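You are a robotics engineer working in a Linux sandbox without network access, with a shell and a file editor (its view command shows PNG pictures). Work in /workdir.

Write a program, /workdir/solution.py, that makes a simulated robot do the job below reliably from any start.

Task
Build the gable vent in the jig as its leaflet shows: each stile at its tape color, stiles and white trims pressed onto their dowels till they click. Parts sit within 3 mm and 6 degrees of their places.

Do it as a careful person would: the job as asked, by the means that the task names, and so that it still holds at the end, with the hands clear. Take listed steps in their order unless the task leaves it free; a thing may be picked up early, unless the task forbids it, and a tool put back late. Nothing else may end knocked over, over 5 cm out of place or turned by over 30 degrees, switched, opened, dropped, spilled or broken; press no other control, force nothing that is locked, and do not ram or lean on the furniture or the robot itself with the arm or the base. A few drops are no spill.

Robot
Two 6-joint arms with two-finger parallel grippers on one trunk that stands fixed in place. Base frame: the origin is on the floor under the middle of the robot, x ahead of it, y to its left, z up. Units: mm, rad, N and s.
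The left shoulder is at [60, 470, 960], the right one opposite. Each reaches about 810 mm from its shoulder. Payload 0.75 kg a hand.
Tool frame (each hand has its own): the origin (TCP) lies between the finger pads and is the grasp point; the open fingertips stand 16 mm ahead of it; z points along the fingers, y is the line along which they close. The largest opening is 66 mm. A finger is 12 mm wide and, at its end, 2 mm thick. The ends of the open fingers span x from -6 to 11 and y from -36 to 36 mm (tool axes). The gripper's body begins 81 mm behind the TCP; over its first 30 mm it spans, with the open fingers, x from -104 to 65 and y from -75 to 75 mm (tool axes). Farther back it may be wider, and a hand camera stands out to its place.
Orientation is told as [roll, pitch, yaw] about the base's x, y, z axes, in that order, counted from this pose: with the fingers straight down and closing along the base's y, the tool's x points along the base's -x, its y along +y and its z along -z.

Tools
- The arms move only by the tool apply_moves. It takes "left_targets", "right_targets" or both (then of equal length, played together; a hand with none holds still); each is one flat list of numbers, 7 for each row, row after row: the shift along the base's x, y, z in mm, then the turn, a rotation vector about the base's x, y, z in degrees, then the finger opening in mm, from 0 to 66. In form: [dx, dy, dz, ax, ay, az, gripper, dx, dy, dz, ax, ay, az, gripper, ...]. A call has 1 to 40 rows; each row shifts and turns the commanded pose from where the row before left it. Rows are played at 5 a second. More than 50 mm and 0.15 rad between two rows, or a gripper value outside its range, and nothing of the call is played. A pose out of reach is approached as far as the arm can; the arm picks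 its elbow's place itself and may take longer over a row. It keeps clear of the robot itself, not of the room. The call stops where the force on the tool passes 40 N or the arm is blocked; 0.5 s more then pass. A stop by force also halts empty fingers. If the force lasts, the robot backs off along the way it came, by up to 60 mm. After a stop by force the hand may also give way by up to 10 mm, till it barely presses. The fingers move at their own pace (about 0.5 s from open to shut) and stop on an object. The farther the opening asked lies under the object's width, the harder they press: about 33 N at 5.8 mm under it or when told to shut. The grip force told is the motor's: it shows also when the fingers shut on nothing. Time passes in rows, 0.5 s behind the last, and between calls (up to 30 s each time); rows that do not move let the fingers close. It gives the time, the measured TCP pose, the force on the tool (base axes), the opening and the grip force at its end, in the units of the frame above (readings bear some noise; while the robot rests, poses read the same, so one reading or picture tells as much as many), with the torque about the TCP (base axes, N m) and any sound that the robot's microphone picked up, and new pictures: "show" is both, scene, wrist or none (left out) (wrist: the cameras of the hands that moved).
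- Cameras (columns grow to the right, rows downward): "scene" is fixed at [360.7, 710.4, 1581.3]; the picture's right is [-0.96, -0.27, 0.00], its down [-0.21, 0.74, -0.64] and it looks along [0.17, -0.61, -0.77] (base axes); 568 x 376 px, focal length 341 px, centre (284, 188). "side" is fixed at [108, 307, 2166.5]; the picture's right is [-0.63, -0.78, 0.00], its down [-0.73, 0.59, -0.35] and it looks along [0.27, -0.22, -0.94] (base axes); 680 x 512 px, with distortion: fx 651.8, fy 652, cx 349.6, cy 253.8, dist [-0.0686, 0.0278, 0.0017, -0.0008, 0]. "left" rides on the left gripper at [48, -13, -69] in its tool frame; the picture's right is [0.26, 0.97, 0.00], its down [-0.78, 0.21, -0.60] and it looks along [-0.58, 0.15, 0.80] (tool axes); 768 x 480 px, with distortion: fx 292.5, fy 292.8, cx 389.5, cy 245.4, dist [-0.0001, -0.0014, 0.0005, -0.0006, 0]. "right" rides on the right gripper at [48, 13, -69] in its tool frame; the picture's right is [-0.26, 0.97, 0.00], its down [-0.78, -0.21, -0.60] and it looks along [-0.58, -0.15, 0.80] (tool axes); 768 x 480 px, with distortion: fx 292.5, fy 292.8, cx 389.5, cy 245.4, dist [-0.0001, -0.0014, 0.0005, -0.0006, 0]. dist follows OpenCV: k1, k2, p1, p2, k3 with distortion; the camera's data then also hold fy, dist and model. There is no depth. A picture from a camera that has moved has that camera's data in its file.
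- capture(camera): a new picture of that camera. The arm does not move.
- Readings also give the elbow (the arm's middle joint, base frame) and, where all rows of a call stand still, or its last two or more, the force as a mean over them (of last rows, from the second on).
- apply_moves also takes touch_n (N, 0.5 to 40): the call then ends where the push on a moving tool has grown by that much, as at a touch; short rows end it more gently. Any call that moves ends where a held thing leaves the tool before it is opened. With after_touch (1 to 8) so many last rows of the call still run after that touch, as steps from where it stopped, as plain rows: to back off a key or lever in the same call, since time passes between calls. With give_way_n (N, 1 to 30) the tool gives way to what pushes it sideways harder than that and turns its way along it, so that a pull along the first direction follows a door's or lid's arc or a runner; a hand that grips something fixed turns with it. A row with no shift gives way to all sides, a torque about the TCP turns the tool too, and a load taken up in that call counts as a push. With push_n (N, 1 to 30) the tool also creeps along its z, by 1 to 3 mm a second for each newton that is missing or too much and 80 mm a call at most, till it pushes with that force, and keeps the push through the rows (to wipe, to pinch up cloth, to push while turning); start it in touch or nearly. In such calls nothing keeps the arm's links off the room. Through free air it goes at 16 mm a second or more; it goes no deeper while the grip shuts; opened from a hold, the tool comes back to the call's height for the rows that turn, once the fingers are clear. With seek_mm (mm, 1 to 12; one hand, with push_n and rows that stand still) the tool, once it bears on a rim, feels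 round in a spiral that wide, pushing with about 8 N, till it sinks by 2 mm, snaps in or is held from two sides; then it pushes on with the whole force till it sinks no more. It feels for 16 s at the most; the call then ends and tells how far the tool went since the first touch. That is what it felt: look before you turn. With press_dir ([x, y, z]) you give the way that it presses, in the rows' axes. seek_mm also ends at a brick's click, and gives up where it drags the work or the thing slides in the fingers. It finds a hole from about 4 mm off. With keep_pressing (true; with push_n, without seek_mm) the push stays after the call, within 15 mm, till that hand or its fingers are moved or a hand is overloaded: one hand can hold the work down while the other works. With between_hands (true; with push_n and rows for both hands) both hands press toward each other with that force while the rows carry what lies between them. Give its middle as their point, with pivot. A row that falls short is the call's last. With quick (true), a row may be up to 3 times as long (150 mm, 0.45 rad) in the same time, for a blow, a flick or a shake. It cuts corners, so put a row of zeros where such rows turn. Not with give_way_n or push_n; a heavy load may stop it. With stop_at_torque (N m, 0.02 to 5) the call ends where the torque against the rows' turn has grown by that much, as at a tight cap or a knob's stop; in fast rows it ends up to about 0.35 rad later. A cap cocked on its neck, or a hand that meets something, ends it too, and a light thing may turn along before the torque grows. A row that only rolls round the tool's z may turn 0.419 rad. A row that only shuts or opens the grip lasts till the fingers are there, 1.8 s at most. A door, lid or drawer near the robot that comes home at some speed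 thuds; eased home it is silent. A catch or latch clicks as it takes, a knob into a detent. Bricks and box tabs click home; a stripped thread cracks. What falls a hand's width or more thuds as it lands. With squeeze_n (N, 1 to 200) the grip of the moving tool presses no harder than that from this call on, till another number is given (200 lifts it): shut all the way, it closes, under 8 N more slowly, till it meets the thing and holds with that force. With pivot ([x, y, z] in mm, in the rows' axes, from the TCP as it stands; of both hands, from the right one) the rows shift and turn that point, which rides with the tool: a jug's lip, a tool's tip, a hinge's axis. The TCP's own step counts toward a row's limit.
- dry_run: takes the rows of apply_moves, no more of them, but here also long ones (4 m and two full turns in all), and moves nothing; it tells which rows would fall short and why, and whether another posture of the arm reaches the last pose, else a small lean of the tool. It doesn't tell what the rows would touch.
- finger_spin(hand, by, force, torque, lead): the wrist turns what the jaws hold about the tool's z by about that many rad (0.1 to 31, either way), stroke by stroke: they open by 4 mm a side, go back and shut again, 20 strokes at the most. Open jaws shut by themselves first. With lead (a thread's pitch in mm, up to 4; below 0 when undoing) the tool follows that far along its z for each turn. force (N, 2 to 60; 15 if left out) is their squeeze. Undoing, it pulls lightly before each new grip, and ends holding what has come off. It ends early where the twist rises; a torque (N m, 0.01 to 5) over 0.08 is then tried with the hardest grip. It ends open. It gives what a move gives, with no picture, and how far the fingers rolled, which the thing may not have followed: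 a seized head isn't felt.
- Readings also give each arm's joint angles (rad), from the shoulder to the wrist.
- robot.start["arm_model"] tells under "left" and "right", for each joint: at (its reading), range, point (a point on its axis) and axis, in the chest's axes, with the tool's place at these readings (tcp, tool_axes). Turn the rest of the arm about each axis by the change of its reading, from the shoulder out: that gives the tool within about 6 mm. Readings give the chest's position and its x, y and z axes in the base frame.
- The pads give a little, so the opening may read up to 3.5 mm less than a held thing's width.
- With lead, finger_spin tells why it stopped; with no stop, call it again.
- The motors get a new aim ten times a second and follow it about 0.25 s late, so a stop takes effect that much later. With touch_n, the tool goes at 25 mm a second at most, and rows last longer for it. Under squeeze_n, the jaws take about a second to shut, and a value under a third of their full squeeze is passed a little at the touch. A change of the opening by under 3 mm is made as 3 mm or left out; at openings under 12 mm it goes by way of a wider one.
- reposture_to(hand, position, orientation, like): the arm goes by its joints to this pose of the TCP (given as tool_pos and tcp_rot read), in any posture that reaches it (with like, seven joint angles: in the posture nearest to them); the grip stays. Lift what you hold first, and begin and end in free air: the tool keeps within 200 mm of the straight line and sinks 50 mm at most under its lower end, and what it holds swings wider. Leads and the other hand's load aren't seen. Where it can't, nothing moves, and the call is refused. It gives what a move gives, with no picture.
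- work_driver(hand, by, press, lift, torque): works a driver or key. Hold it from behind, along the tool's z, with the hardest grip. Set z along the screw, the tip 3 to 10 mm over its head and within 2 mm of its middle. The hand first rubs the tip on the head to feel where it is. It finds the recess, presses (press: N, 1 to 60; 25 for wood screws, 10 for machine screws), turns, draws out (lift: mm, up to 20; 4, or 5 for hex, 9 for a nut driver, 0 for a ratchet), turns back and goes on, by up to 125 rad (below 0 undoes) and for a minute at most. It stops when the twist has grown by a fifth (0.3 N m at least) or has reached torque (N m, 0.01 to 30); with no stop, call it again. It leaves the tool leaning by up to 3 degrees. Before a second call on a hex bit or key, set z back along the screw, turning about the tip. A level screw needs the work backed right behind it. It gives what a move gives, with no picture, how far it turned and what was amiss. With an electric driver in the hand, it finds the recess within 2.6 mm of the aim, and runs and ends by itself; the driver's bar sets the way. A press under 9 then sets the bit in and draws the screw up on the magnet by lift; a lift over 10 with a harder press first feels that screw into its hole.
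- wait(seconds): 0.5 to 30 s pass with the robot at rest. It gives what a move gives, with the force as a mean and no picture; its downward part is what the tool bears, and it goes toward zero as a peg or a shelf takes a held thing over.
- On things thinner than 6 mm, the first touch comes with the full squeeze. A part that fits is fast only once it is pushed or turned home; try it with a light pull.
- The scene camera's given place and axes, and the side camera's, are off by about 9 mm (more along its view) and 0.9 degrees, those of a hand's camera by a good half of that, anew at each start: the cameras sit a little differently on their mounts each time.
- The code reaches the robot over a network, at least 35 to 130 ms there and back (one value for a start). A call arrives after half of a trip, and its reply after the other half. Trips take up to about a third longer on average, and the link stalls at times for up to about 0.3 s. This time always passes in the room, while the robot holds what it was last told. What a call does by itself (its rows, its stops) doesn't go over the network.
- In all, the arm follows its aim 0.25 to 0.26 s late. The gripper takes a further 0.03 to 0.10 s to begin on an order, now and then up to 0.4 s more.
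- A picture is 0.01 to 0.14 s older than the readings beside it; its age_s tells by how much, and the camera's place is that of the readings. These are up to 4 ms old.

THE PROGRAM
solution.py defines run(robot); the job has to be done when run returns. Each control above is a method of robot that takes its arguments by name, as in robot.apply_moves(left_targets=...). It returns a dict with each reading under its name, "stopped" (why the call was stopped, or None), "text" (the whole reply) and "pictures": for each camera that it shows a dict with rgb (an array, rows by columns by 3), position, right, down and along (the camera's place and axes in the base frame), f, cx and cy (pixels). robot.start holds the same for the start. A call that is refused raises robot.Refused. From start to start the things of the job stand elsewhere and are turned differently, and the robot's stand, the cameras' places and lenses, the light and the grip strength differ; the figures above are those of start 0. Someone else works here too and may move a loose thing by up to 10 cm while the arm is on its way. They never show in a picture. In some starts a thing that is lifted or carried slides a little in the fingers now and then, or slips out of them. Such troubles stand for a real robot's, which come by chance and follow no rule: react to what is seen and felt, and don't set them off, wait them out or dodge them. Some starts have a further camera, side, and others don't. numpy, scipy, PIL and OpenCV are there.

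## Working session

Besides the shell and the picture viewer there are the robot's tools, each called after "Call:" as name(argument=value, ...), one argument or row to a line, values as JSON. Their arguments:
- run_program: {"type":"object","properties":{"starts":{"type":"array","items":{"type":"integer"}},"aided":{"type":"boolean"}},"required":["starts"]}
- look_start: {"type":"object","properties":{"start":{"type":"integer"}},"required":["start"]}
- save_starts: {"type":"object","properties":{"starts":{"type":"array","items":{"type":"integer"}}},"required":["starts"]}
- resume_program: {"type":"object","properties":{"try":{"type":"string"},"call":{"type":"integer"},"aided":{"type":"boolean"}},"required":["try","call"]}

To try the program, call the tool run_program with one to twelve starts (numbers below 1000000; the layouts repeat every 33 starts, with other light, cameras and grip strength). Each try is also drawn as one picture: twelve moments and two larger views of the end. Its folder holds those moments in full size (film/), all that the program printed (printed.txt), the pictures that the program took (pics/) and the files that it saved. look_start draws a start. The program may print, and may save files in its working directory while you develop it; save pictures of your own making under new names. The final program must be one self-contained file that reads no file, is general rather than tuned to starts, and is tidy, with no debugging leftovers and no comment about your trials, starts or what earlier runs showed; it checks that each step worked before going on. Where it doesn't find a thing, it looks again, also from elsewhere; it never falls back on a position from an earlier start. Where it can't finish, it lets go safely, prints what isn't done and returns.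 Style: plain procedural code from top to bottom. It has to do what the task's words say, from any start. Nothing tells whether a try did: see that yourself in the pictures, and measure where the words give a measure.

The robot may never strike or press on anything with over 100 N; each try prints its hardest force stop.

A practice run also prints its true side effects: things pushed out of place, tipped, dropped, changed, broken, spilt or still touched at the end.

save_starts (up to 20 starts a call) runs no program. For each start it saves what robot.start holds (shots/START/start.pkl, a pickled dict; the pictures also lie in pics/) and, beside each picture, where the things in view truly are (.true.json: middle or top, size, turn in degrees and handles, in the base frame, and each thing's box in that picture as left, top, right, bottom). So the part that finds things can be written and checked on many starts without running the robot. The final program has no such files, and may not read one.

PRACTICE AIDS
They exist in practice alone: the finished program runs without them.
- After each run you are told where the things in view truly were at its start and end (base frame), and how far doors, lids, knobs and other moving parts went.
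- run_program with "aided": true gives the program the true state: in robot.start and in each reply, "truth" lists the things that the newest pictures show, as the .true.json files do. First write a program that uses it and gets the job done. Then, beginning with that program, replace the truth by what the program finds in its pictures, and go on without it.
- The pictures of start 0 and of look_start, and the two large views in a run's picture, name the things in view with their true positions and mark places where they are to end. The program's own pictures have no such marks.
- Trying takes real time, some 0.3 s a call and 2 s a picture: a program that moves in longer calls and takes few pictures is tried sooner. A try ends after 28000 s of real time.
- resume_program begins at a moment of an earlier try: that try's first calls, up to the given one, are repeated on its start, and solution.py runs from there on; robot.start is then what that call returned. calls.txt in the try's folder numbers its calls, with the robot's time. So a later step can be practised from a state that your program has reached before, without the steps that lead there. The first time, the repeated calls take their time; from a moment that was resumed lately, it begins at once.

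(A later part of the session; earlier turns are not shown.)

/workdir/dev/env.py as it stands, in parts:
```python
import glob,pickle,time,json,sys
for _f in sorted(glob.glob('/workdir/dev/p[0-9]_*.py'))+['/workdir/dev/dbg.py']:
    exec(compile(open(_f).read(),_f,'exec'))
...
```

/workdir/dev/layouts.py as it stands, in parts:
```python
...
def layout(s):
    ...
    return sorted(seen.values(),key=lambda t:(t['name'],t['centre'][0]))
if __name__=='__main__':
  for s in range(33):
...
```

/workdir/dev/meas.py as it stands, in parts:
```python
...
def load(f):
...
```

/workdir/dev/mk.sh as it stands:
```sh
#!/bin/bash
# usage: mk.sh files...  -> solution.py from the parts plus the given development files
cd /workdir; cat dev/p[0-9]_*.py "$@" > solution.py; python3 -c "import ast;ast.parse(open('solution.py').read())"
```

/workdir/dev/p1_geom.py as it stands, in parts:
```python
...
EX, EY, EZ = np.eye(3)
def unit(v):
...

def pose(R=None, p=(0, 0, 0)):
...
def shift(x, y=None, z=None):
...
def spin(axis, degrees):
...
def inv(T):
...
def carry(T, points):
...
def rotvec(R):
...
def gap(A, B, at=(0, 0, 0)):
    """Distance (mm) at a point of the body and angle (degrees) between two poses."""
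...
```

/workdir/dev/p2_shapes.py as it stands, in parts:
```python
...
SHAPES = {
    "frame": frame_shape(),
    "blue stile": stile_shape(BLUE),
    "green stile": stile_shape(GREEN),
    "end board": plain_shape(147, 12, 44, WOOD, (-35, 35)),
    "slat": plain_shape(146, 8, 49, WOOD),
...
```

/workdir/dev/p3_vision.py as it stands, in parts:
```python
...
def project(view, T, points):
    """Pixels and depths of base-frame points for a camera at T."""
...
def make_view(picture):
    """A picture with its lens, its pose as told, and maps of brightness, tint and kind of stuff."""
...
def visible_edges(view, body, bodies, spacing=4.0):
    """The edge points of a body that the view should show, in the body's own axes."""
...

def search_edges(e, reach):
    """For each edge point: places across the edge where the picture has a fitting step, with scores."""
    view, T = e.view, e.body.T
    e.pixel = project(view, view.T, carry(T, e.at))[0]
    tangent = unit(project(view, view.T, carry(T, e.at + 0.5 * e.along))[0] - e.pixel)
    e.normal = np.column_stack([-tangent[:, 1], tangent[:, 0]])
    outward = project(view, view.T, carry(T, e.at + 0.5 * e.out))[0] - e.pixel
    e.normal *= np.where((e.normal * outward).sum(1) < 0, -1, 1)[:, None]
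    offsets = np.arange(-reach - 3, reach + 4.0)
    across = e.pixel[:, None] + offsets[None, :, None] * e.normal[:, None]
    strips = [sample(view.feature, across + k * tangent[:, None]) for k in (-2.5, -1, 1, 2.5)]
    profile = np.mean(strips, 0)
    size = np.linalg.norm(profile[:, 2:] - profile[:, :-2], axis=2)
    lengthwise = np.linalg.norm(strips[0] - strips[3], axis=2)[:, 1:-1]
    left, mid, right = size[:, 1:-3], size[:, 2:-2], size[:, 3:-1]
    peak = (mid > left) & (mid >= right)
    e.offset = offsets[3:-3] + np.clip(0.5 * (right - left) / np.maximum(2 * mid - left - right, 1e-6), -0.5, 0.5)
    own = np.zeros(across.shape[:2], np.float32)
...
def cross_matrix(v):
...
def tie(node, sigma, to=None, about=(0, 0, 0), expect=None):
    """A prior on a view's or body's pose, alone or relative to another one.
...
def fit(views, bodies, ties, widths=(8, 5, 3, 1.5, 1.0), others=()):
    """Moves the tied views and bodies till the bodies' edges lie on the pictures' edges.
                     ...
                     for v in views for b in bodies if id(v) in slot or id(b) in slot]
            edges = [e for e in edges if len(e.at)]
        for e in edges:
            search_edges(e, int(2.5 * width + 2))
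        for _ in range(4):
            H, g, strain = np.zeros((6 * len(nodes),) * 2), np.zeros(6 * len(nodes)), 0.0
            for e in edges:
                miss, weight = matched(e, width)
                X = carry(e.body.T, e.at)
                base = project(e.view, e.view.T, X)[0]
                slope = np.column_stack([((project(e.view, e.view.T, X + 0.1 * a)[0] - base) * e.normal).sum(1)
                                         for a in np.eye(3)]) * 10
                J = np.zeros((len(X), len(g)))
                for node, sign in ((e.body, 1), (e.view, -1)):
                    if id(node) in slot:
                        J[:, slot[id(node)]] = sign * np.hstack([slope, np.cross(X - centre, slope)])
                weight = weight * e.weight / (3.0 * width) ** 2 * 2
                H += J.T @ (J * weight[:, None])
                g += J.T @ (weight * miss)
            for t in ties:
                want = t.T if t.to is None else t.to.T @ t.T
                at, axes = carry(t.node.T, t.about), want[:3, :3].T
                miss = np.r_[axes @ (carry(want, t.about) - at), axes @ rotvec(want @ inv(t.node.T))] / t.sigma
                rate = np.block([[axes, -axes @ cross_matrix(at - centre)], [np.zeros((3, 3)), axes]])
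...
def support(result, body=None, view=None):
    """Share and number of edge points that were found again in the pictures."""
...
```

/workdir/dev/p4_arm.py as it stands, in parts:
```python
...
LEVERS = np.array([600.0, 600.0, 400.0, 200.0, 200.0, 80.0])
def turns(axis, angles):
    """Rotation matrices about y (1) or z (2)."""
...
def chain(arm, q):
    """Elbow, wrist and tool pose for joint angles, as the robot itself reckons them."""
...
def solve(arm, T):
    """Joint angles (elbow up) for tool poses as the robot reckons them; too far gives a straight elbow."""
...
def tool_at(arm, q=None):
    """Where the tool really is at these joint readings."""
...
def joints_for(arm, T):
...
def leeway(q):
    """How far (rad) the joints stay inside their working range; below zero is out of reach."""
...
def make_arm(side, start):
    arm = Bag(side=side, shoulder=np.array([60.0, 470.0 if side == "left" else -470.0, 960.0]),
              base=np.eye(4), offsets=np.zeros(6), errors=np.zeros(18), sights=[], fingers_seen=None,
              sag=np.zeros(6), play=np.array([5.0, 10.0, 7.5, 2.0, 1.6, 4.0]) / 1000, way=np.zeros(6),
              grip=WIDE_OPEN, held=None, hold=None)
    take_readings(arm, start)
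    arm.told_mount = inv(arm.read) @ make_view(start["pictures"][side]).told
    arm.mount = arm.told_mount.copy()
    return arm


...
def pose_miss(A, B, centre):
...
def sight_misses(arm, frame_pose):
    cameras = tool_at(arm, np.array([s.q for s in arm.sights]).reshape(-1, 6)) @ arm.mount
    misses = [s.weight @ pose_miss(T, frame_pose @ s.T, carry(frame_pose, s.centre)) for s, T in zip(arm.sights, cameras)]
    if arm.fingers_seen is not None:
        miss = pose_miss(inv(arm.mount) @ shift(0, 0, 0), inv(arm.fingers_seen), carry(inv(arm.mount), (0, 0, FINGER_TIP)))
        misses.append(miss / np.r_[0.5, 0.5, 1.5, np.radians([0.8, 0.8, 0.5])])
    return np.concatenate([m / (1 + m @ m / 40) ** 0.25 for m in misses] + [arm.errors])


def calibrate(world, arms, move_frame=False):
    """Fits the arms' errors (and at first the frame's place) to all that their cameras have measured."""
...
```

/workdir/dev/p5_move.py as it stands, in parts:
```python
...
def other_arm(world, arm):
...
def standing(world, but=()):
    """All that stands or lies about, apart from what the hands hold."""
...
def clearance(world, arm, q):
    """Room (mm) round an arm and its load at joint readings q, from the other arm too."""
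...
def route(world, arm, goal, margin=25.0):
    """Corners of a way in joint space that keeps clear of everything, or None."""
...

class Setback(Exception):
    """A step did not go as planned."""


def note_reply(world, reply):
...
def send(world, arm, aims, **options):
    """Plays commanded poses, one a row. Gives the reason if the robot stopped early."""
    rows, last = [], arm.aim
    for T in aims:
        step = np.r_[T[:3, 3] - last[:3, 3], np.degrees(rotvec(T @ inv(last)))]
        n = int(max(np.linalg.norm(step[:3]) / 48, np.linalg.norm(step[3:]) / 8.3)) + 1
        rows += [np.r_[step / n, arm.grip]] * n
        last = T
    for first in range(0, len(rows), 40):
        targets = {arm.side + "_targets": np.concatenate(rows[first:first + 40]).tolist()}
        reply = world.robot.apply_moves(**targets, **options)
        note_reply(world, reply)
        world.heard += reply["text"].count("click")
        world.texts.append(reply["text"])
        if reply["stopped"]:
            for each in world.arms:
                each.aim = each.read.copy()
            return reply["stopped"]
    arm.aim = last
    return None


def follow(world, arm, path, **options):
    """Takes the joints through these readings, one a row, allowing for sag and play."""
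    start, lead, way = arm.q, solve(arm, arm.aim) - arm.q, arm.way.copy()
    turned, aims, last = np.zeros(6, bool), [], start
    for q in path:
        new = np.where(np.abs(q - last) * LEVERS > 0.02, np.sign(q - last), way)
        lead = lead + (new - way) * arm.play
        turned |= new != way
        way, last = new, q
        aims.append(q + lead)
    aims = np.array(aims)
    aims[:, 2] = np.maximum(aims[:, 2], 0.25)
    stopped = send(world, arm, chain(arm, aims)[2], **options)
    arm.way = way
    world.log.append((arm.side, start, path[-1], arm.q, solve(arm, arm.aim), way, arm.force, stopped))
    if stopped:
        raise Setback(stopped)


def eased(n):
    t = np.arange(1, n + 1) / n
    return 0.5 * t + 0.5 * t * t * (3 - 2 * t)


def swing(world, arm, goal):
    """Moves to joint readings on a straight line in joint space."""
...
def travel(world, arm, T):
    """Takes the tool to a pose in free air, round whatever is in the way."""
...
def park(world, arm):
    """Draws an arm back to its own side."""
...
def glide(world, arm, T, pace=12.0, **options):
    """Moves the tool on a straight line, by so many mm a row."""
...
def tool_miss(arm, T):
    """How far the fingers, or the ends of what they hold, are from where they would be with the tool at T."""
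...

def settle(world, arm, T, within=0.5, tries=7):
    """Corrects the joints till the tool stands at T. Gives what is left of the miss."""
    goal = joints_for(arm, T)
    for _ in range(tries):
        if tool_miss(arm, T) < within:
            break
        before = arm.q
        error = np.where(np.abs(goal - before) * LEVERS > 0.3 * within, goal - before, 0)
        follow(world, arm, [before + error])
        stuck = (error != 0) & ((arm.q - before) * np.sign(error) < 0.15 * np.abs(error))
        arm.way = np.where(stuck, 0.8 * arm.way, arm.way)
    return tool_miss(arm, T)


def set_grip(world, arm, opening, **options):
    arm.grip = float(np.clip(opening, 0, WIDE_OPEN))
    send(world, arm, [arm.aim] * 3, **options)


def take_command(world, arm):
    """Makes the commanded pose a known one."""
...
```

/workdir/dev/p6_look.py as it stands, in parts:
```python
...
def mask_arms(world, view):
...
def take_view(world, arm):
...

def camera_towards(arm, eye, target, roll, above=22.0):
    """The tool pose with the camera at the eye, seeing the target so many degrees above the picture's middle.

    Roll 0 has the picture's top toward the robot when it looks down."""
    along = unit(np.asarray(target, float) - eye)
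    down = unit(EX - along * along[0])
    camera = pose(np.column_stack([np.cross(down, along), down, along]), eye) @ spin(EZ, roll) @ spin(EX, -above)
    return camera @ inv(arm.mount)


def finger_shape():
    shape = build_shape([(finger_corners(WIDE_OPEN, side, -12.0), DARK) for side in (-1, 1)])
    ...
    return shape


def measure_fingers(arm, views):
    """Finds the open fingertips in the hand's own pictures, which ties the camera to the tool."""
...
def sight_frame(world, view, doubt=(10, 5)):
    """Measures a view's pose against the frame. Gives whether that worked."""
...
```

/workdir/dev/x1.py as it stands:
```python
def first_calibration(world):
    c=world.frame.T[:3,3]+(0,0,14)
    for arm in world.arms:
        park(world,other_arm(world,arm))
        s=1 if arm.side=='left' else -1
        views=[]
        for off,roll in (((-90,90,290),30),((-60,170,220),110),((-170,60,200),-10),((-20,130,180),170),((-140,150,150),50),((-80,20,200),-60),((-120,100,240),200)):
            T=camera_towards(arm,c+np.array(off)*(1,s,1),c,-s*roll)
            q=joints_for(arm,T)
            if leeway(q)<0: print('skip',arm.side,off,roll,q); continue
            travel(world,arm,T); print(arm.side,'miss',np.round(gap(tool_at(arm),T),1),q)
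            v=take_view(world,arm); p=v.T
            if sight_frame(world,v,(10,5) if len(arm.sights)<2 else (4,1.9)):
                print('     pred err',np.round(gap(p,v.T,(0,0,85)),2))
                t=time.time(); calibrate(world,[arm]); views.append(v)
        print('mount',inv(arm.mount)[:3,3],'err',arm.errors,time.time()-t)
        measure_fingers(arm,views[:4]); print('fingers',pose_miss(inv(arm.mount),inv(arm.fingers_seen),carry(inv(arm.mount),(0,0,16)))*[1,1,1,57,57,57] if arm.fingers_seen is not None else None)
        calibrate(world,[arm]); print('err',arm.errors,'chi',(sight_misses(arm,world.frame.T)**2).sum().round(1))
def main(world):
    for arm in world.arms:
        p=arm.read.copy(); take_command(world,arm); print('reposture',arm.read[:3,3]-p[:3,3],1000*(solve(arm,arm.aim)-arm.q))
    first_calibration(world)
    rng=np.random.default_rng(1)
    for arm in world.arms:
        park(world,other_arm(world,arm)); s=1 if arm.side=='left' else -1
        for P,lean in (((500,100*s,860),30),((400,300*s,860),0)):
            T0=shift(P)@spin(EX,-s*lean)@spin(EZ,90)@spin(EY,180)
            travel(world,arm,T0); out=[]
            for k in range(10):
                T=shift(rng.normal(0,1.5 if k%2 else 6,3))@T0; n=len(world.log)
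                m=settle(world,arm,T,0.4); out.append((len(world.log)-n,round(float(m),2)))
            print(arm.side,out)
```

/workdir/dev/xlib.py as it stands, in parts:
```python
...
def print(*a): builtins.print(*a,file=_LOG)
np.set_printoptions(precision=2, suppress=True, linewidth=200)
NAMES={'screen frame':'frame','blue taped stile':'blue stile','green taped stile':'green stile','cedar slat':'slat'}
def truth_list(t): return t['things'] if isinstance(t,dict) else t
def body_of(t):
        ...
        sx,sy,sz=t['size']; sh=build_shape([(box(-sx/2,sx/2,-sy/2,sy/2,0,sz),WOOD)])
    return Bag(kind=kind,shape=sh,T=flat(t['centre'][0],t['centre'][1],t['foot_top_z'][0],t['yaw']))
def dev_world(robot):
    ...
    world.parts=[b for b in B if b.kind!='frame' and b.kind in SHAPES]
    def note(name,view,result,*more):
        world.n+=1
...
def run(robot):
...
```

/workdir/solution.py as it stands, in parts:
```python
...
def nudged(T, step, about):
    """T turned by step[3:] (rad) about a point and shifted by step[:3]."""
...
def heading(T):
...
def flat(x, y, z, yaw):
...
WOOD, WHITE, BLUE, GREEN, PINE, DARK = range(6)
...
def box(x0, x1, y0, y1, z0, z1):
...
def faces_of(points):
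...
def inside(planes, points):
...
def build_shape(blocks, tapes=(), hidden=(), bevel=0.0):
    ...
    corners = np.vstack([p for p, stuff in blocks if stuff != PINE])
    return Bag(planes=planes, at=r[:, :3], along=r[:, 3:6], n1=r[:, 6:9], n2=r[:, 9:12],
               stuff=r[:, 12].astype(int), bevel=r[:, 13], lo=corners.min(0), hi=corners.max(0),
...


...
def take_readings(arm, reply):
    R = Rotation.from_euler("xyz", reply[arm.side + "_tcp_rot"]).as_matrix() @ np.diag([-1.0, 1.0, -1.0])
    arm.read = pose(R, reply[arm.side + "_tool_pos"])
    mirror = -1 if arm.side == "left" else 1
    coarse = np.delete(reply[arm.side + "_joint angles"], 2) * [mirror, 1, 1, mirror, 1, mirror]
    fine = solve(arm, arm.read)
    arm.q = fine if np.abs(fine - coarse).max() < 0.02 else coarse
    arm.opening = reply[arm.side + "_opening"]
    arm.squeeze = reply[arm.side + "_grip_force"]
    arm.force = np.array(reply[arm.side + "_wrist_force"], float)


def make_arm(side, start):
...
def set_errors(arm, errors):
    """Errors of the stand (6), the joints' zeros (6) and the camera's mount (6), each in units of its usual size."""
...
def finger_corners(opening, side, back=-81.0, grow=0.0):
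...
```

View /workdir/tmp/a.png

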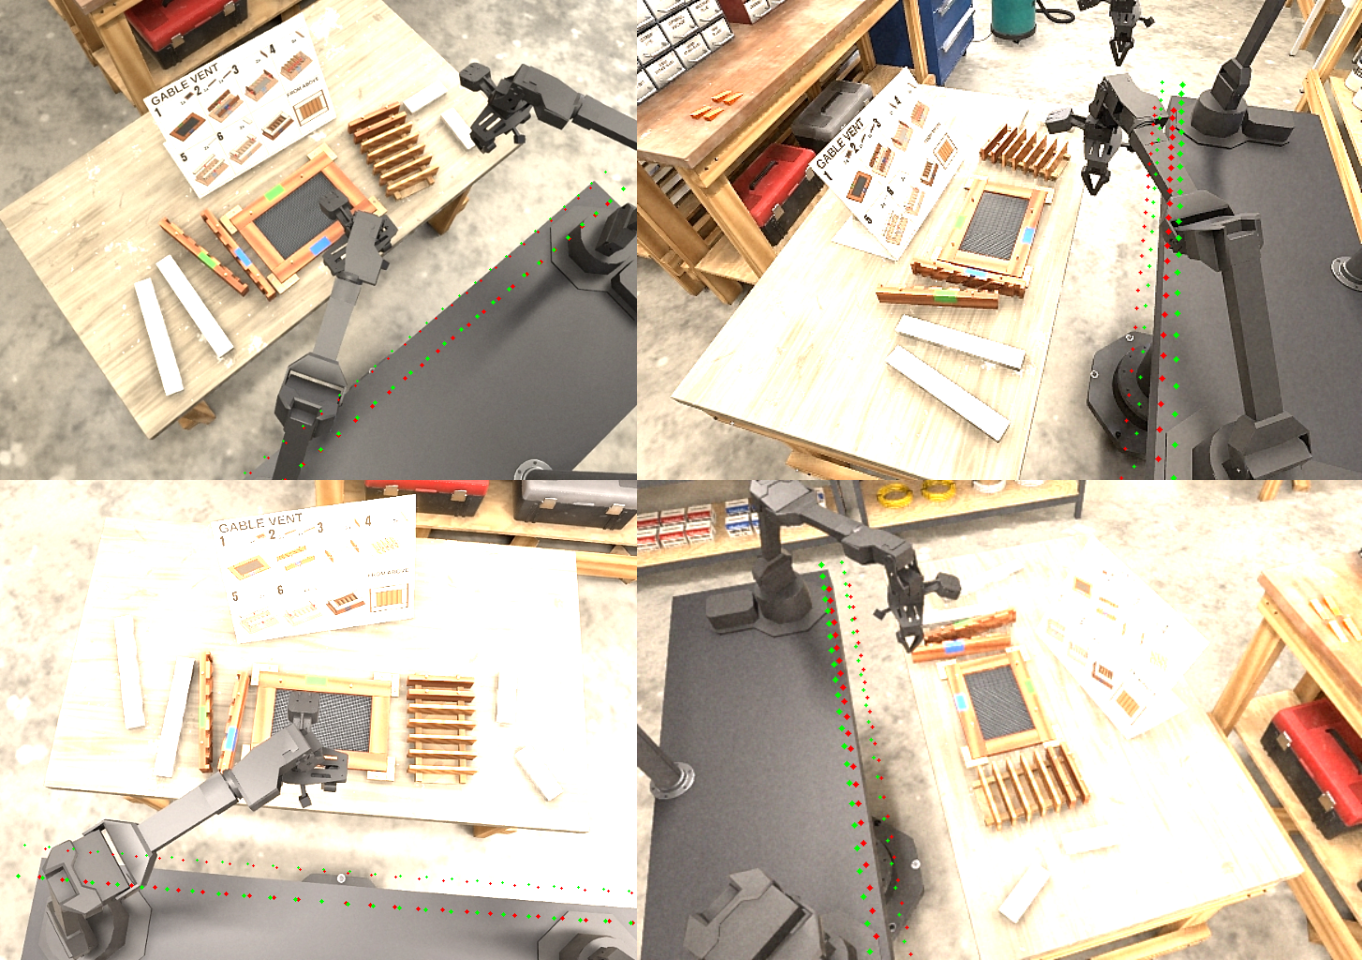

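```bash
cd /workdir; python3 - <<'E'
s=open('dev/p5_move.py').read()
a=s.index('def follow('); b=s.index('def eased')
s=s[:a]+'''def usual_sag(q):
    upper, fore = np.sin(q[..., 1] + 0.2), np.sin(q[..., 1] + q[..., 2])
    none = np.zeros_like(upper)
    return -np.stack([none, 7 * upper + 11 * fore, 14 * fore, none, none, none], -1) / 1000


def follow(world, arm, path, learn=0.5, **options):
    """Takes the joints through these readings, one a row, allowing for sag and play."""
    start, way, last, aims = arm.q, arm.way, arm.q, []
    for q in path:
        way, last = np.where(np.abs(q - last) * LEVERS > 0.1, np.sign(q - last), way), q
        aims.append(q + usual_sag(q) + arm.sag + way * PLAY)
    aims = np.array(aims)
    aims[:, 2] = np.maximum(aims[:, 2], 0.25)
    stopped = send(world, arm, chain(arm, aims)[2], **options)
    world.log.append((arm.side, start, path[-1], arm.q, solve(arm, arm.aim), way, arm.force, stopped))
    if stopped:
        raise Setback(stopped)
    arm.way = way
    arm.sag = np.clip(arm.sag + learn * (path[-1] - arm.q), -0.02, 0.02)


'''+s[b:]
a=s.index('def settle('); b=s.index('def set_grip')
s=s[:a]+'''def settle(world, arm, T, within=0.9, tries=6):
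    """Corrects the joints till the tool stands at T. Gives what is left of the miss."""
    goal = joints_for(arm, T)
    for _ in range(tries):
        if tool_miss(arm, T) < within:
            break
        follow(world, arm, [goal], learn=world.learn)
    return tool_miss(arm, T)


'''+s[b:]
s=s.replace('''class Setback(Exception):''','''PLAY = np.array([4.0, 10.0, 6.5, 1.5, 1.0, 3.0]) / 1000


class Setback(Exception):''')
s=s.replace('''        world.texts.append(reply["text"])
''','''        world.texts.append(reply["text"])
        if "out of reach" in reply["text"]:
            print("SHORT", [l for l in reply["text"].split("\\n") if "out of reach" in l])
''')
open('dev/p5_move.py','w').write(s)
s=open('dev/p4_arm.py').read()
s=s.replace("sag=np.zeros(6), play=np.array([5.0, 10.0, 7.5, 2.0, 1.6, 4.0]) / 1000, way","sag=np.zeros(6), way")
s=s.replace("pose_miss(inv(arm.mount) @ shift(0, 0, 0),","pose_miss(inv(arm.mount),")
open('dev/p4_arm.py','w').write(s)
s=open('dev/p3_vision.py').read()
s=s.replace('''                X = carry(e.body.T, e.at)
                base = project(e.view, e.view.T, X)[0]
                slope = np.column_stack([((project(e.view, e.view.T, X + 0.1 * a)[0] - base) * e.normal).sum(1)
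                                         for a in np.eye(3)]) * 10
                J = np.zeros((len(X), len(g)))
''','''                rates = edge_rates(e, centre)
                J = np.zeros((len(rates), len(g)))
''').replace("sign * np.hstack([slope, np.cross(X - centre, slope)])","sign * rates")
s=s.replace('''def search_edges(e, reach):
    """For each edge point: places across the edge where the picture has a fitting step, with scores."""
    view, T = e.view, e.body.T
''','''def draw_edges(e):
    """Where the edge points fall in the picture, and the outward normals there."""
    view, T = e.view, e.body.T
''').replace('''    offsets = np.arange(-reach - 3, reach + 4.0)
''','''    return tangent


def edge_rates(e, centre):
    """How the edge points move across their edges as the body shifts, and turns about the centre."""
    X = carry(e.body.T, e.at)
    pixels = project(e.view, e.view.T, X + 0.1 * np.eye(4, 3)[:, None])[0]
    slope = 10 * ((pixels[:3] - pixels[3]) * e.normal).sum(2).T
    return np.hstack([slope, np.cross(X - centre, slope)])


def search_edges(e, reach):
    """For each edge point: places across the edge where the picture has a fitting step, with scores."""
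    view, tangent = e.view, draw_edges(e)
    offsets = np.arange(-reach - 3, reach + 4.0)
''')
open('dev/p3_vision.py','w').write(s)
s=open('dev/p4_arm.py').read()
s=s.replace('''    arm.told_mount = inv(arm.read) @ make_view(start["pictures"][side]).told
''','''    view = make_view(start["pictures"][side])
    arm.lens = {k: getattr(view, k) for k in ("fx", "fy", "cx", "cy", "w", "h", "dist", "widest")}
    arm.told_mount = inv(arm.read) @ view.told
''')
open('dev/p4_arm.py','w').write(s)
s=open('dev/p6_look.py').read()
a=s.index('def camera_towards'); b=s.index('def finger_shape')
s=s[:a]+'''def camera_towards(arm, eyes, target, rolls, above=20.0):
    """Tool poses with the camera at the eyes, seeing the target so many degrees above the picture's middle."""
    along = unit(target - eyes)
    down = unit(EX - along * along[..., :1])
    T = np.zeros(eyes.shape[:-1] + (4, 4))
    T[..., :3, :3] = np.stack([np.cross(down, along), down, along], -1) @ turns(2, np.radians(rolls))
    T[..., :3, 3], T[..., 3, 3] = eyes, 1
    return T @ spin(EX, -above) @ inv(arm.mount)


def middle_of(body):
    return carry(body.T, (body.shape.lo + body.shape.hi) / 2)


def imagined_view(world, arm, q):
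    view = Bag(**arm.lens, arm=arm, opening=arm.grip, T=tool_at(arm, q) @ arm.mount)
    view.free = np.ones((view.h, view.w), np.float32)
    mask_arms(world, view)
    return view


def insight(world, view, body, centre):
    """How much a view would tell about a body's pose, as an information matrix."""
    e = visible_edges(view, body, [b for b in world.fixtures + world.parts if b.solid], 8.0)
    if len(e.at) < 4:
        return np.zeros((6, 6))
    draw_edges(e)
    rates = edge_rates(e, centre)
    return rates.T @ (rates * (e.weight * np.where(e.outline, 0.25, 0.08))[:, None])


def doubt_left(information, body):
    """The rms error (mm) at the ends of a body that this information leaves."""
    spread = np.linalg.inv(information + np.diag([0.1] * 3 + [800.0] * 3))
    reach = cross_matrix(0.6 * body.shape.hi[0] * body.T[:3, 0])
    return np.sqrt(np.trace(spread[:3, :3] + reach @ spread[3:, 3:] @ reach.T + 200 * spread[3:, 3:]))


def view_points(world, arm, target, distances, tilts=(5, 75), count=900):
    """Joint readings with room round the arm from which its camera sees the target."""
    tilt, bearing = np.radians(world.dice.uniform(*tilts, count)), world.dice.uniform(0, 2 * np.pi, count)
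    eyes = target + world.dice.uniform(*distances, (count, 1)) * np.column_stack(
        [np.sin(tilt) * np.cos(bearing), np.sin(tilt) * np.sin(bearing), np.cos(tilt)])
    q = joints_for(arm, camera_towards(arm, eyes, target, world.dice.uniform(-180, 180, count)))
    q = q[(leeway(q) > 0.04) & (np.abs(q[:, 3]) < 1.9) & (q[:, 4] > 0.35)]
    return q[clearance(world, arm, q) > 28] if len(q) else q


def go_and_look(world, arm, body, earlier=(), against=None, distances=(130, 300)):
    """Takes a picture from where it tells most about a body's pose, beyond what earlier views tell."""
    centre = middle_of(body)
    known = sum((insight(world, v, body, centre) for v in earlier), np.zeros((6, 6)))
    options = []
    for q in [arm.q] + list(view_points(world, arm, centre, distances)[:40]):
        view = imagined_view(world, arm, q)
        information = insight(world, view, body, centre)
        if against is not None:
            anchor = sum(insight(world, view, b, centre) for b in against) + np.diag([0.4] * 3 + [2e4] * 3)
            information = information - information @ np.linalg.solve(information + anchor, information)
        options.append((doubt_left(known + information, body) * (1 + 0.03 * np.abs(q - arm.q).max()), len(options), q))
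    for _, index, q in sorted(options)[:6]:
        corners = route(world, arm, q) if index else []
        if corners is not None:
            for corner in corners:
                swing(world, arm, corner)
            break
    return take_view(world, arm)


'''+s[b:]
s+='''

def view_tie(view, sigma=(1.0, 0.25)):
    return tie(view, sigma, about=(0, 0, 85))


def fit_loose(world, part, views, doubt=(8.0, 4.0)):
    """Fits a part that rests somewhere to the views. Gives the share and number of its edge points found."""
    level = pose(part.T[:3, :3].T)
    prior = tie(part, (doubt[0], doubt[0], 1.5, 1.5, 0.7, doubt[1]))
    widths = (16, 10, 6, 3, 1.5, 1) if doubt[0] > 4 else (6, 3, 1.5, 1)
    ties = [prior] + [view_tie(v, (0.6, 0.12)) for v in views if len(views) > 1]
    result = fit(views, [part], ties, widths, [b for b in standing(world, [part]) if b.solid])
    world.note("loose", views[-1], result, *support(result), result.strain)
    return support(result)


def built(world):
    return [world.frame] + [p for p in world.parts if p.placed]


def fit_held(world, arm, views, doubt=(3.0, 2.0)):
    """Fits the held part to views that may also show the work. Gives the share and number of its points found."""
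    part = arm.held
    widths = (12, 8, 5, 3, 1.5, 1) if doubt[0] > 2 else (5, 3, 1.5, 1)
    ties = [tie(part, doubt, about=inv(arm.hold)[:3, 3])] + [view_tie(v) for v in views]
    result = fit(views, [part] + built(world), ties, widths, [b for b in standing(world, built(world)) if b.solid])
    for view in views:
        world.note("held", view, result, *support(result, part, view), *support(result, world.frame, view), result.strain)
    arm.hold = inv(tool_at(arm)) @ part.T
    return support(result, part)
'''
open('dev/p6_look.py','w').write(s)
s=open('dev/xlib.py').read()
s=s.replace("return Bag(kind=kind,shape=sh,","return Bag(kind=kind,shape=sh,solid=kind in SHAPES,placed=False,")
s=s.replace("    def note(","    world.learn=0.5\n    world.fixtures.append(Bag(kind='stand',solid=False,T=np.eye(4),shape=Bag(boxes=[(np.array([-400,-620,500.]),np.array([180,620,875.]))]+[(np.array([-10,y-70,800.]),np.array([130,y+70,1010.])) for y in(-470,470)])))\n    def note(")
s+='''
def first_calibration(world):
    c=world.frame.T[:3,3]+(0,0,14)
    for arm in world.arms: take_command(world,arm)
    for arm in world.arms:
        park(world,other_arm(world,arm)); views=[]
        Q=view_points(world,arm,c,(200,330),(5,50),2500); chosen=[arm.q]
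        for k in range(6):
            d=np.linalg.norm((Q[:,None]-np.array(chosen))*[2,2,2,1,2,1],axis=2)
            q=Q[np.argmax(d[:,k>0:].min(1)) if k else np.argmin(d[:,0])]; chosen.append(q)
            travel(world,arm,tool_at(arm,q)); v=take_view(world,arm); p=v.T
            if sight_frame(world,v,(10,5) if len(arm.sights)<2 else (4,1.9)):
                print('     pred err',np.round(gap(p,v.T,(0,0,85)),2)); calibrate(world,[arm]); views.append(v)
        measure_fingers(arm,views[:4]); print('fingers',pose_miss(inv(arm.mount),inv(arm.fingers_seen),carry(inv(arm.mount),(0,0,16)))*[1,1,1,57,57,57] if arm.fingers_seen is not None else None)
        calibrate(world,[arm]); print('err',arm.errors,'chi',(sight_misses(arm,world.frame.T)**2).sum().round(1))
def grasp_pose(x,z,lean,flip): return shift(x,0,z)@spin(EY,lean)@spin(EZ,180*flip)@spin(EY,180)
def part_of(world,kind,k=0): return [p for p in world.parts if p.kind==kind][k]
def err6(A,B): D=inv(B)@A; return np.r_[D[:3,3],np.degrees(rotvec(D))].round(1)
def xpick(world,arm,part,g,opening,width):
    T=part.T@g; arm.grip=66
    travel(world,arm,T@shift(0,0,-60)); v=take_view(world,arm); p=part.T.copy(); fit_loose(world,part,[v]); print('pick shift',err6(part.T,p))
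    arm.grip=opening; T=part.T@g
    glide(world,arm,T@shift(0,0,-30)); settle(world,arm,T@shift(0,0,-30),1.5); glide(world,arm,T,6); m=settle(world,arm,T)
    set_grip(world,arm,0); print('picked miss',round(m,2),'opening',arm.opening,arm.squeeze,'moved',err6(tool_at(arm),T))
    arm.held=part; arm.hold=inv(g); arm.grip=0
def truth_now(world,kind):
    r=world.robot.capture(camera='scene')
    return [(t['centre'],t['yaw'],t.get('tilt'),t['foot_top_z']) for t in truth_list(r['truth']) if NAMES.get(t['name'],t['name'])==kind]
def cache(world,name,make):
    """For resumed runs: the state saved under this name by an earlier run."""
    w=pickle.load(open(name,'rb'))
    for k,v in vars(w).items(): setattr(world,k,v)
    note_reply(world,world.robot.start)
'''
open('dev/xlib.py','w').write(s)
E
cat > dev/x3.py <<'E'
def main(world):
    first_calibration(world)
    L,R=world.arms
    rng=np.random.default_rng(1); park(world,R)
    T0=shift(500,100,870)@spin(EX,-30)@spin(EZ,90)@spin(EY,180)
    travel(world,L,T0)
    for learn in (0.7,0.4,0.2):
        E=[]
        for k in range(8):
            T=shift(rng.normal(0,4,3))@T0; e=[]
            for i in range(4):
                follow(world,L,[joints_for(L,T)],learn=learn); e.append(tool_at(L)[:3,3]-T[:3,3])
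            E.append(e)
        print('learn',learn,np.sqrt((np.array(E)**2).mean(0)).round(1).tolist())
    p=part_of(world,'blue stile'); g=grasp_pose(0,32,-25,0)
    xpick(world,L,p,g,36,22)
    glide(world,L,shift(0,0,60)@tool_at(L))
    goal=world.frame.T@shift(0,-79,14)
    travel(world,L,shift(0,0,22)@goal@inv(L.hold)); settle(world,L,shift(0,0,22)@goal@inv(L.hold))
    v0=take_view(world,L); v1=go_and_look(world,R,p,[v0],built(world)); v2=go_and_look(world,R,p,[v0,v1],built(world))
    h=L.hold; fit_held(world,L,[v0,v1,v2]); print('hold change',err6(L.hold,h),'pose',err6(p.T,goal))
    for z in (22,17,14,12,10,8,6,4,2,0,-2,-4,-6):
        T=shift(0,0,z)@goal@inv(L.hold)
        if z>13: settle(world,L,T)
        else: follow(world,L,[joints_for(L,T)],learn=0.3)
        print(z,err6(p.T,goal),L.force,world.heard)
        if z in(10,4,-2,-6):
            h=L.hold; fit_held(world,L,[take_view(world,R)],(1.5,1)); print('   seen',err6(p.T,goal)); L.hold=h
    print(truth_now(world,'blue stile'))
    for k in range(8):
        r=world.robot.apply_moves(left_targets=[0,0,-4,0,0,0,0]); note_reply(world,r); print(k,err6(p.T,goal),L.force,r['stopped'],[l for l in r['text'].split('\n') if 'click' in l or 'sound' in l])
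        if r['stopped']: break
    h=L.hold; fit_held(world,L,[take_view(world,R)],(3,1)); print('   seen',err6(p.T,goal)); L.hold=h
    print(truth_now(world,'blue stile'))
E
dev/mk.sh dev/xlib.py dev/x3.py
```

```text
(no output)
```

Call:
run_program(
  starts=[7],
  aided=true,
)

```text
start 7: the program crashed; ended at 4 s after 5 calls; force stops 0; side effects: none; picture: runs/012_start7/film.png
truly, at the start (base frame, mm): end board middle [481.0, -238.0, 773.0], turned -91.0 degrees; end board middle [515.0, -239.0, 773.0], turned -91.0 degrees; cedar slat middle [311.0, -236.0, 770.0], turned -91.0 degrees; cedar slat middle [345.0, -236.0, 770.0], turned -91.0 degrees; cedar slat middle [379.0, -237.0, 770.0], turned -91.0 degrees; cedar slat middle [413.0, -237.0, 770.0], turned -91.0 degrees; cedar slat middle [447.0, -238.0, 770.0], turned -91.0 degrees; blue taped stile middle [426.0, 241.0, 767.0], turned 0.0 degrees; green taped stile middle [508.0, 288.0, 767.0], turned 2.0 degrees; long trim middle [401.0, 371.0, 749.0], turned -4.0 degrees; long trim middle [568.0, 501.0, 749.0], turned -8.0 degrees; short trim middle [432.0, -420.0, 749.0], turned 176.0 degrees; short trim middle [615.0, -391.0, 749.0], turned -1.0 degrees; slat rack middle [413.0, -237.0, 750.0], turned -91.0 degrees; screen frame middle [430.0, 30.0, 753.0], turned -90.0 degrees; gable vent leaflet middle [698.0, -88.0, 873.0], turned -96.0 degrees
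truly, at the end (base frame, mm): end board middle [481.0, -238.0, 773.0], turned -91.0 degrees; end board middle [515.0, -239.0, 773.0], turned -91.0 degrees; cedar slat middle [311.0, -236.0, 770.0], turned -91.0 degrees; cedar slat middle [345.0, -236.0, 770.0], turned -91.0 degrees; cedar slat middle [379.0, -237.0, 770.0], turned -91.0 degrees; cedar slat middle [413.0, -237.0, 770.0], turned -91.0 degrees; cedar slat middle [447.0, -238.0, 770.0], turned -91.0 degrees; blue taped stile middle [426.0, 241.0, 767.0], turned 0.0 degrees; green taped stile middle [508.0, 288.0, 767.0], turned 2.0 degrees; long trim middle [401.0, 371.0, 749.0], turned -4.0 degrees; long trim middle [568.0, 501.0, 749.0], turned -8.0 degrees; short trim middle [432.0, -420.0, 749.0], turned 176.0 degrees; short trim middle [615.0, -391.0, 749.0], turned -1.0 degrees; screen frame middle [430.0, 30.0, 753.0], turned -90.0 degrees; slat rack middle [413.0, -237.0, 750.0], turned -91.0 degrees; gable vent leaflet middle [698.0, -88.0, 873.0], turned -96.0 degrees
Traceback (most recent call last):
  File "solution.py", line 1049, in run
    try: main(world)
         ~~~~^^^^^^^
  File "solution.py", line 1085, in main
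    first_calibration(world)
    ~~~~~~~~~~~~~~~~~^^^^^^^
  File "solution.py", line 1062, in first_calibration
    if sight_frame(world,v,(10,5) if len(arm.sights)<2 else (4,1.9)):
       ~~~~~~~~~~~^^^^^^^^^^^^^^^^^^^^^^^^^^^^^^^^^^^^^^^^^^^^^^^^^^
  File "solution.py", line 962, in sight_frame
    result = fit([view], [world.frame], [tie(view, doubt, about=(0, 0, 85))], widths, standing(world, [world.frame]))
  File "solution.py", line 371, in fit
    edges = [visible_edges(v, b, list(bodies) + list(others), 4.0 if width < 4 else 7.0)
             ~~~~~~~~~~~~~^^^^^^^^^^^^^^^^^^^^^^^^^^^^^^^^^^^^^^^^^^^^^^^^^^^^^^^^^^^^^^
  File "solution.py", line 286, in visible_edges
    index = index[~hidden_by(other.shape.planes, carry(to_other, eye), carry(to_other, lifted))]
                             ^^^^^^^^^^^^^^^^^^
AttributeError: 'types.SimpleNamespace' object has no attribute 'planes'
```

```bash
cd /workdir; cat $(ls -d runs/*/ | tail -1)log.txt | cut -c1-220
```

```text
(no output)
```

```bash
cd /workdir; sed -i 's/widths, standing(world, \[world.frame\]))/widths, [b for b in standing(world, [world.frame]) if b.solid])/' dev/p6_look.py
cat > dev/mock.py <<'E'
"""Offline stand-in: kinematics, a flat renderer and snap-on grasps.  usage: mock.py start [aided]"""
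import sys,os,pickle,json,time,runpy,numpy as np,cv2
sys.path.insert(0,'/workdir/dev'); from layouts import layout
from scipy.spatial import ConvexHull
from types import SimpleNamespace as Bag
G={}
for f in ('p1_geom','p2_shapes','p3_vision','p4_arm','p5_move'):
    src=open(f'/workdir/dev/{f}.py').read().replace("return Bag(planes=planes,","return Bag(blocks=blocks,tapes=tapes,planes=planes,"); exec(src,G)
globals().update({k:v for k,v in G.items() if not k.startswith('__')})
COL={WOOD:(190,115,70),WHITE:(225,225,222),BLUE:(50,100,200),GREEN:(60,160,60),PINE:(215,180,130),DARK:(35,35,38),9:(150,140,122)}
NAMES={'screen frame':'frame','blue taped stile':'blue stile','green taped stile':'green stile','cedar slat':'slat','slat rack':'rack'}
def polys(blocks,tapes=()):
    out=[]
    for P,st in blocks:
        for f in faces_of(P):
            V=P[np.abs(P@f[:3]+f[3])<2e-2]
            if len(V)<3: continue
            c=V.mean(0); u=unit(V[0]-c); out.append((V[np.argsort(np.arctan2((V-c)@np.cross(f[:3],u),(V-c)@u))],f[:3],st))
    for c,n,st in tapes: out.append((np.array(c,float)+0.15*n,n,st))
    return out
class Refused(Exception): pass
class Robot:
    Refused=Refused
    def __init__(s,start,aided):
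        d=pickle.load(open(f'/workdir/shots/{start%33}/start.pkl','rb')); s.rng=np.random.default_rng(start); s.aided=aided; s.calls=s.pics=0; s.t=0
        s.arms={h:make_arm(h,d) for h in('left','right')}; s.lens=d['pictures']
        for a in s.arms.values(): set_errors(a,s.rng.normal(0,0.6,18)); a.aim=a.read.copy(); a.opening=66.; a.held=None; a.squeeze=0
        s.things=[]
        for t in layout(start%33):
            k=NAMES.get(t['name'],t['name']); T=flat(t['centre'][0],t['centre'][1],t['foot_top_z'][0],t['yaw'])
            if k in SHAPES: sh=SHAPES[k]; P=polys(sh.blocks+([(box(-110,110,-66,66,0,8),DARK)] if k=='frame' else []),sh.tapes)
            else: continue
            s.things.append(Bag(name=t['name'],kind=k,T=T,shape=sh,P=P,size=t['size']))
        s.frame=[t for t in s.things if t.kind=='frame'][0]
        s.start=dict(d,**s.reply()); s.start['pictures']={h:s.picture(h) for h in s.arms}
        s.start['truth']=layout(start%33) if aided else None
    def truth(s): return [dict(name=t.name,centre=list(t.T[:3,3].round(0)),yaw=heading(t.T),foot_top_z=[t.T[2,3],0]) for t in s.things]
    def reply(s,stopped=None):
        r=dict(stopped=stopped,text='',time=s.t,pictures={})
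        for h,a in s.arms.items():
            T=chain(a,a.q)[2]; m=-1 if h=='left' else 1
            r.update({h+'_tool_pos':list(T[:3,3]),h+'_tcp_rot':list(Rotation.from_matrix(T[:3,:3]@np.diag([-1.,1,-1])).as_euler('xyz')),h+'_joint angles':list(np.insert(a.q*[m,1,1,m,1,m],2,0)),h+'_opening':a.opening,h+'_grip_force':a.squeeze,h+'_wrist_force':[0,0,0]})
        return r
    def picture(s,h):
        a=s.arms[h]; C=tool_at(a)@a.mount; L=s.lens[h]; f,cx,cy=L['f'],L['cx'],L['cy']; fy=L.get('fy',f); s.pics+=1
        img=np.full((480,768,3),110,np.float32); Z=np.zeros((480,768),np.float32); Ci=inv(C); fx=s.frame.T[0,3]
        items=[(t.T,t.P) for t in s.things]+[(np.eye(4),polys([(box(fx-150,1200,-750,800,700,740),9)]))]
        for b in s.arms.values(): items.append((tool_at(b),polys([(finger_corners(b.opening,k,-50 if b is a else -81),DARK) for k in(-1,1)]+([] if b is a else [(box(-30,30,-75,75,-125,-81),DARK),(box(-104,60,-22,22,-140,-81),DARK)]))))
        for T,P in items:
            M=Ci@T
            for V,n,st in P:
                W=V@M[:3,:3].T+M[:3,3]; nn=M[:3,:3]@n; d=nn@W[0]
                if d>=-1e-6 or W[:,2].max()<6: continue
                if W[:,2].min()<5:
                    O=[]
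                    for p,q in zip(W,np.roll(W,-1,0)):
                        if p[2]>=5: O.append(p)
                        if (p[2]>=5)!=(q[2]>=5): O.append(p+(q-p)*(5-p[2])/(q[2]-p[2]))
                    W=np.array(O)
                px=W[:,:2]/W[:,2:]*(f,fy)+(cx,cy); lo=np.maximum(np.floor(px.min(0)),0).astype(int); hi=np.minimum(np.ceil(px.max(0))+1,(768,480)).astype(int)
                if (hi<=lo).any(): continue
                u,v=np.arange(lo[0],hi[0],dtype=np.float32)[None],np.arange(lo[1],hi[1],dtype=np.float32)[:,None]; m=True; c=px.mean(0)
                for p,q in zip(px,np.roll(px,-1,0)):
                    e=q-p; sg=np.sign(e[0]*(c[1]-p[1])-e[1]*(c[0]-p[0])); m=m&(sg*(e[0]*(v-p[1])-e[1]*(u-p[0]))>=0)
                iz=((u-cx)/f*nn[0]+(v-cy)/fy*nn[1]+nn[2])/d; sl=(slice(lo[1],hi[1]),slice(lo[0],hi[0])); m=m&(iz>Z[sl]); Z[sl][m]=iz[m]
                nw=T[:3,:3]@n; img[sl][m]=np.array(COL[st])*(0.72+0.25*nw[2]+0.08*nw[0]+0.05*nw[1])
        img=np.clip(cv2.GaussianBlur(img,(0,0),0.7)+s.rng.normal(0,1.5,(480,768,1)),0,255).astype(np.uint8); told=chain(a,a.q)[2]@a.told_mount
        return dict(rgb=img,position=told[:3,3],right=told[:3,0],down=told[:3,1],along=told[:3,2],f=f,fy=fy,cx=cx,cy=cy,dist=L.get('dist',np.zeros(5))*np.zeros(5))
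    def capture(s,camera): s.calls+=1; return dict(pictures={camera:s.picture(camera)} if camera in s.arms else {},truth=s.truth(),stopped=None,text='')
    def dry_run(s,**k): return dict(text='every row is in reach',stopped=None)
    def wait(s,seconds): s.t+=seconds; return s.reply()
    def reposture_to(s,hand,position,orientation,like=None):
        a=s.arms[hand]; a.aim=pose(Rotation.from_euler('xyz',orientation).as_matrix()@np.diag([-1.,1,-1]),position); return s.reply()
    def apply_moves(s,left_targets=None,right_targets=None,**o):
        s.calls+=1
        for h,rows in(('left',left_targets),('right',right_targets)):
            if rows is None: continue
            a=s.arms[h]; rows=np.array(rows,float).reshape(-1,7); s.t+=0.5+0.2*len(rows)
            if len(rows)>40 or np.linalg.norm(rows[:,:3],axis=1).max()>50 or np.linalg.norm(rows[:,3:6],axis=1).max()>8.59 or not np.isfinite(rows).all(): raise Refused('rows')
            for r in rows: a.aim=nudged(a.aim,np.r_[r[:3],np.radians(r[3:6])],a.aim[:3,3])
            if np.abs(rows[:,:6]).max()>1e-6:
                c=solve(a,a.aim); c=c-usual_sag(c)+s.rng.normal(0,0.0012,6); a.q=np.clip(a.q,c-1.05*PLAY,c+1.05*PLAY)
                if abs(a.q[3])>3.05 or abs(a.q[5])>3.05 or a.q[1]>1.23: print('MOCK joint limit',a.q)
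            g=rows[-1,6]; T=tool_at(a)
            if a.held is not None: a.held.T=T@a.hold
            if a.held is not None and g>a.opening+0.5:
                t=a.held; a.held=None; a.squeeze=0
                if all(b.held is not t for b in s.arms.values()): s.drop(t)
            if a.held is None:
                pad=np.array([(x,y,z) for x in(-4,0,4) for z in(2,8,14) for y in np.arange(-a.opening/2,a.opening/2,0.25)]).reshape(-1,3); hit=None
                for t in s.things:
                    if g<a.opening and len(pad) and t.kind not in('frame','rack'):
                        m=inside(t.shape.planes,carry(inv(t.T)@T,pad))
                        if m.any() and np.ptp(pad[m,1])>g: hit=t,pad[m,1].min(),pad[m,1].max()
                if hit: t,lo,hi=hit; a.held=t; a.opening=hi-lo-0.5; a.hold=shift(0,-(lo+hi)/2,0)@inv(T)@t.T; t.T=T@a.hold; a.squeeze=33
                else: a.opening=g
        return s.reply()
    def drop(s,t):
        if 'seats' in s.prog:
            for kind,T in s.prog['seats']():
                for flip in (np.eye(4),spin(EZ,180),shift(0,0,49)@spin(EX,180),shift(0,0,49)@spin(EY,180)):
                    W=s.frame.T@T@flip; D=inv(s.frame.T@T)@t.T@inv(flip)
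                    if kind==t.kind and np.abs(D[:2,3]).max()<4 and -8<D[2,3]<45 and gap(D,np.eye(4))[1]<8: t.T=W; print('MOCK seated',kind,D[:3,3].round(1),round(gap(D,np.eye(4))[1],1)); return
        k=np.argmax(np.abs(t.T[2,:3])); up=t.T[:3,k]*np.sign(t.T[2,k]); ax=np.cross(up,EZ); t.T=nudged(t.T,np.r_[0,0,0,unit(ax)*np.arccos(min(1,up[2]))],t.T[:3,3])
        low=carry(t.T,box(*np.column_stack([t.shape.lo,t.shape.hi]).ravel()))[:,2].min(); t.T[2,3]+=740-low; print('MOCK put down',t.kind,t.T[:3,3].round(0),'fell',round(low-740,1))
if __name__=='__main__':
    start=int(sys.argv[1]); d=f'/workdir/tmp/mock{start}'; os.system(f'rm -rf {d}'); os.makedirs(d); os.chdir(d); t=time.time()
    r=Robot(start,len(sys.argv)>2); r.prog=runpy.run_path('/workdir/solution.py'); r.prog['run'](r)
    print('mock done: calls',r.calls,'pics',r.pics,'sim',round(r.t),'cpu',round(time.time()-t))
E
dev/mk.sh dev/xlib.py dev/x3.py; python3 dev/mock.py 7 a 2>&1 | tail; cut -c1-200 tmp/mock7/log.txt | tail -32
```

```text
mock done: calls 177 pics 23 sim 207 cpu 5
17 [ 0.1 -0.3 17.2  0.   0.  -0.1] [0. 0. 0.] 0
14 [ 0.   0.7 14.3  0.1 -0.   0. ] [0. 0. 0.] 0
12 [ 0.3 -0.8 12.2 -0.1  0.   0. ] [0. 0. 0.] 0
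10 [-0.1  0.1  9.4 -0.1  0.   0.2] [0. 0. 0.] 0
   17 held 0.83 180 0.93 388 0.49
   seen [-0.4  0.1  9.5  0.   0.1  0.1]
8 [-0.   0.2  8.7  0.  -0.  -0.1] [0. 0. 0.] 0
6 [ 0.4  0.6  7.   0.  -0.1  0.1] [0. 0. 0.] 0
4 [ 0.2 -0.8  3.9 -0.   0.1 -0.2] [0. 0. 0.] 0
   18 held 0.86 179 0.93 384 0.5
   seen [-0.  -0.7  3.9  0.1  0.1 -0.2]
2 [-0.3 -0.5  1.9 -0.1  0.   0.1] [0. 0. 0.] 0
0 [-0.3 -0.7 -1.  -0.1  0.1  0. ] [0. 0. 0.] 0
-2 [ 0.2 -0.1 -2.6 -0.   0.  -0. ] [0. 0. 0.] 0
   19 held 0.83 135 0.93 385 0.53
   seen [-0.1 -0.  -2.6  0.2  0.1 -0.1]
-4 [ 0.3  0.1 -2.8  0.1 -0.1  0. ] [0. 0. 0.] 0
-6 [-0.3  0.4 -5.6 -0.  -0.   0.1] [0. 0. 0.] 0
   20 held 0.83 133 0.93 385 0.52
   seen [-0.5  0.5 -5.5  0.1 -0.  -0.1]
[([np.float64(351.0), np.float64(30.0), np.float64(749.0)], np.float64(-89.9932927396028), None, [np.float64(748.5929475533492), 0])]
0 [ -0.3   0.8 -10.1   0.1  -0.   -0. ] [0. 0. 0.] None []
1 [  0.3   1.2 -13.    0.2  -0.2   0.1] [0. 0. 0.] None []
2 [ -0.8   1.6 -17.1  -0.   -0.1   0.3] [0. 0. 0.] None []
3 [ -1.2   1.4 -22.9  -0.1   0.    0.3] [0. 0. 0.] None []
4 [ -1.5   0.9 -26.5  -0.1   0.1   0.2] [0. 0. 0.] None []
5 [ -1.    1.9 -30.    0.1  -0.    0.3] [0. 0. 0.] None []
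6 [ -0.4   2.4 -32.4   0.3  -0.2   0.2] [0. 0. 0.] None []
7 [ -1.4   1.  -37.5  -0.    0.    0.1] [0. 0. 0.] None []
   21 held 0.75 97 0.92 365 0.84
   seen [ -1.6   1.2 -37.6   0.2  -0.   -0. ]
[([np.float64(352.0), np.float64(32.0), np.float64(717.0)], np.float64(-89.94661380607204), None, [np.float64(716.6912601009151), 0])]
```

Call:
run_program(
  starts=[7],
  aided=true,
)

```text
start 7: the program ran to its end; ended at 241 s after 193 calls; force stops 1, the hardest at 40 N; side effects: gv frame is still touched; gv stile0 is still touched; picture: runs/013_start7/film.png
truly, at the start (base frame, mm): end board middle [481.0, -238.0, 773.0], turned -91.0 degrees; end board middle [515.0, -239.0, 773.0], turned -91.0 degrees; cedar slat middle [311.0, -236.0, 770.0], turned -91.0 degrees; cedar slat middle [345.0, -236.0, 770.0], turned -91.0 degrees; cedar slat middle [379.0, -237.0, 770.0], turned -91.0 degrees; cedar slat middle [413.0, -237.0, 770.0], turned -91.0 degrees; cedar slat middle [447.0, -238.0, 770.0], turned -91.0 degrees; blue taped stile middle [426.0, 241.0, 767.0], turned 0.0 degrees; green taped stile middle [508.0, 288.0, 767.0], turned 2.0 degrees; long trim middle [401.0, 371.0, 749.0], turned -4.0 degrees; long trim middle [568.0, 501.0, 749.0], turned -8.0 degrees; short trim middle [432.0, -420.0, 749.0], turned 176.0 degrees; short trim middle [615.0, -391.0, 749.0], turned -1.0 degrees; slat rack middle [413.0, -237.0, 750.0], turned -91.0 degrees; screen frame middle [430.0, 30.0, 753.0], turned -90.0 degrees; gable vent leaflet middle [698.0, -88.0, 873.0], turned -96.0 degrees
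truly, at the end (base frame, mm): end board middle [481.0, -238.0, 773.0], turned -91.0 degrees; end board middle [515.0, -239.0, 773.0], turned -91.0 degrees; cedar slat middle [311.0, -236.0, 770.0], turned -91.0 degrees; cedar slat middle [345.0, -236.0, 770.0], turned -91.0 degrees; cedar slat middle [379.0, -237.0, 770.0], turned -91.0 degrees; cedar slat middle [413.0, -237.0, 770.0], turned -91.0 degrees; cedar slat middle [447.0, -238.0, 770.0], turned -91.0 degrees; blue taped stile middle [352.0, 29.0, 779.0], turned -90.0 degrees; green taped stile middle [508.0, 288.0, 767.0], turned 2.0 degrees; long trim middle [401.0, 371.0, 749.0], turned -4.0 degrees; long trim middle [568.0, 501.0, 749.0], turned -8.0 degrees; short trim middle [432.0, -420.0, 749.0], turned 176.0 degrees; short trim middle [615.0, -391.0, 749.0], turned -1.0 degrees; screen frame middle [431.0, 29.0, 753.0], turned -90.0 degrees; slat rack middle [413.0, -237.0, 750.0], turned -91.0 degrees; gable vent leaflet middle [698.0, -88.0, 873.0], turned -96.0 degrees
```

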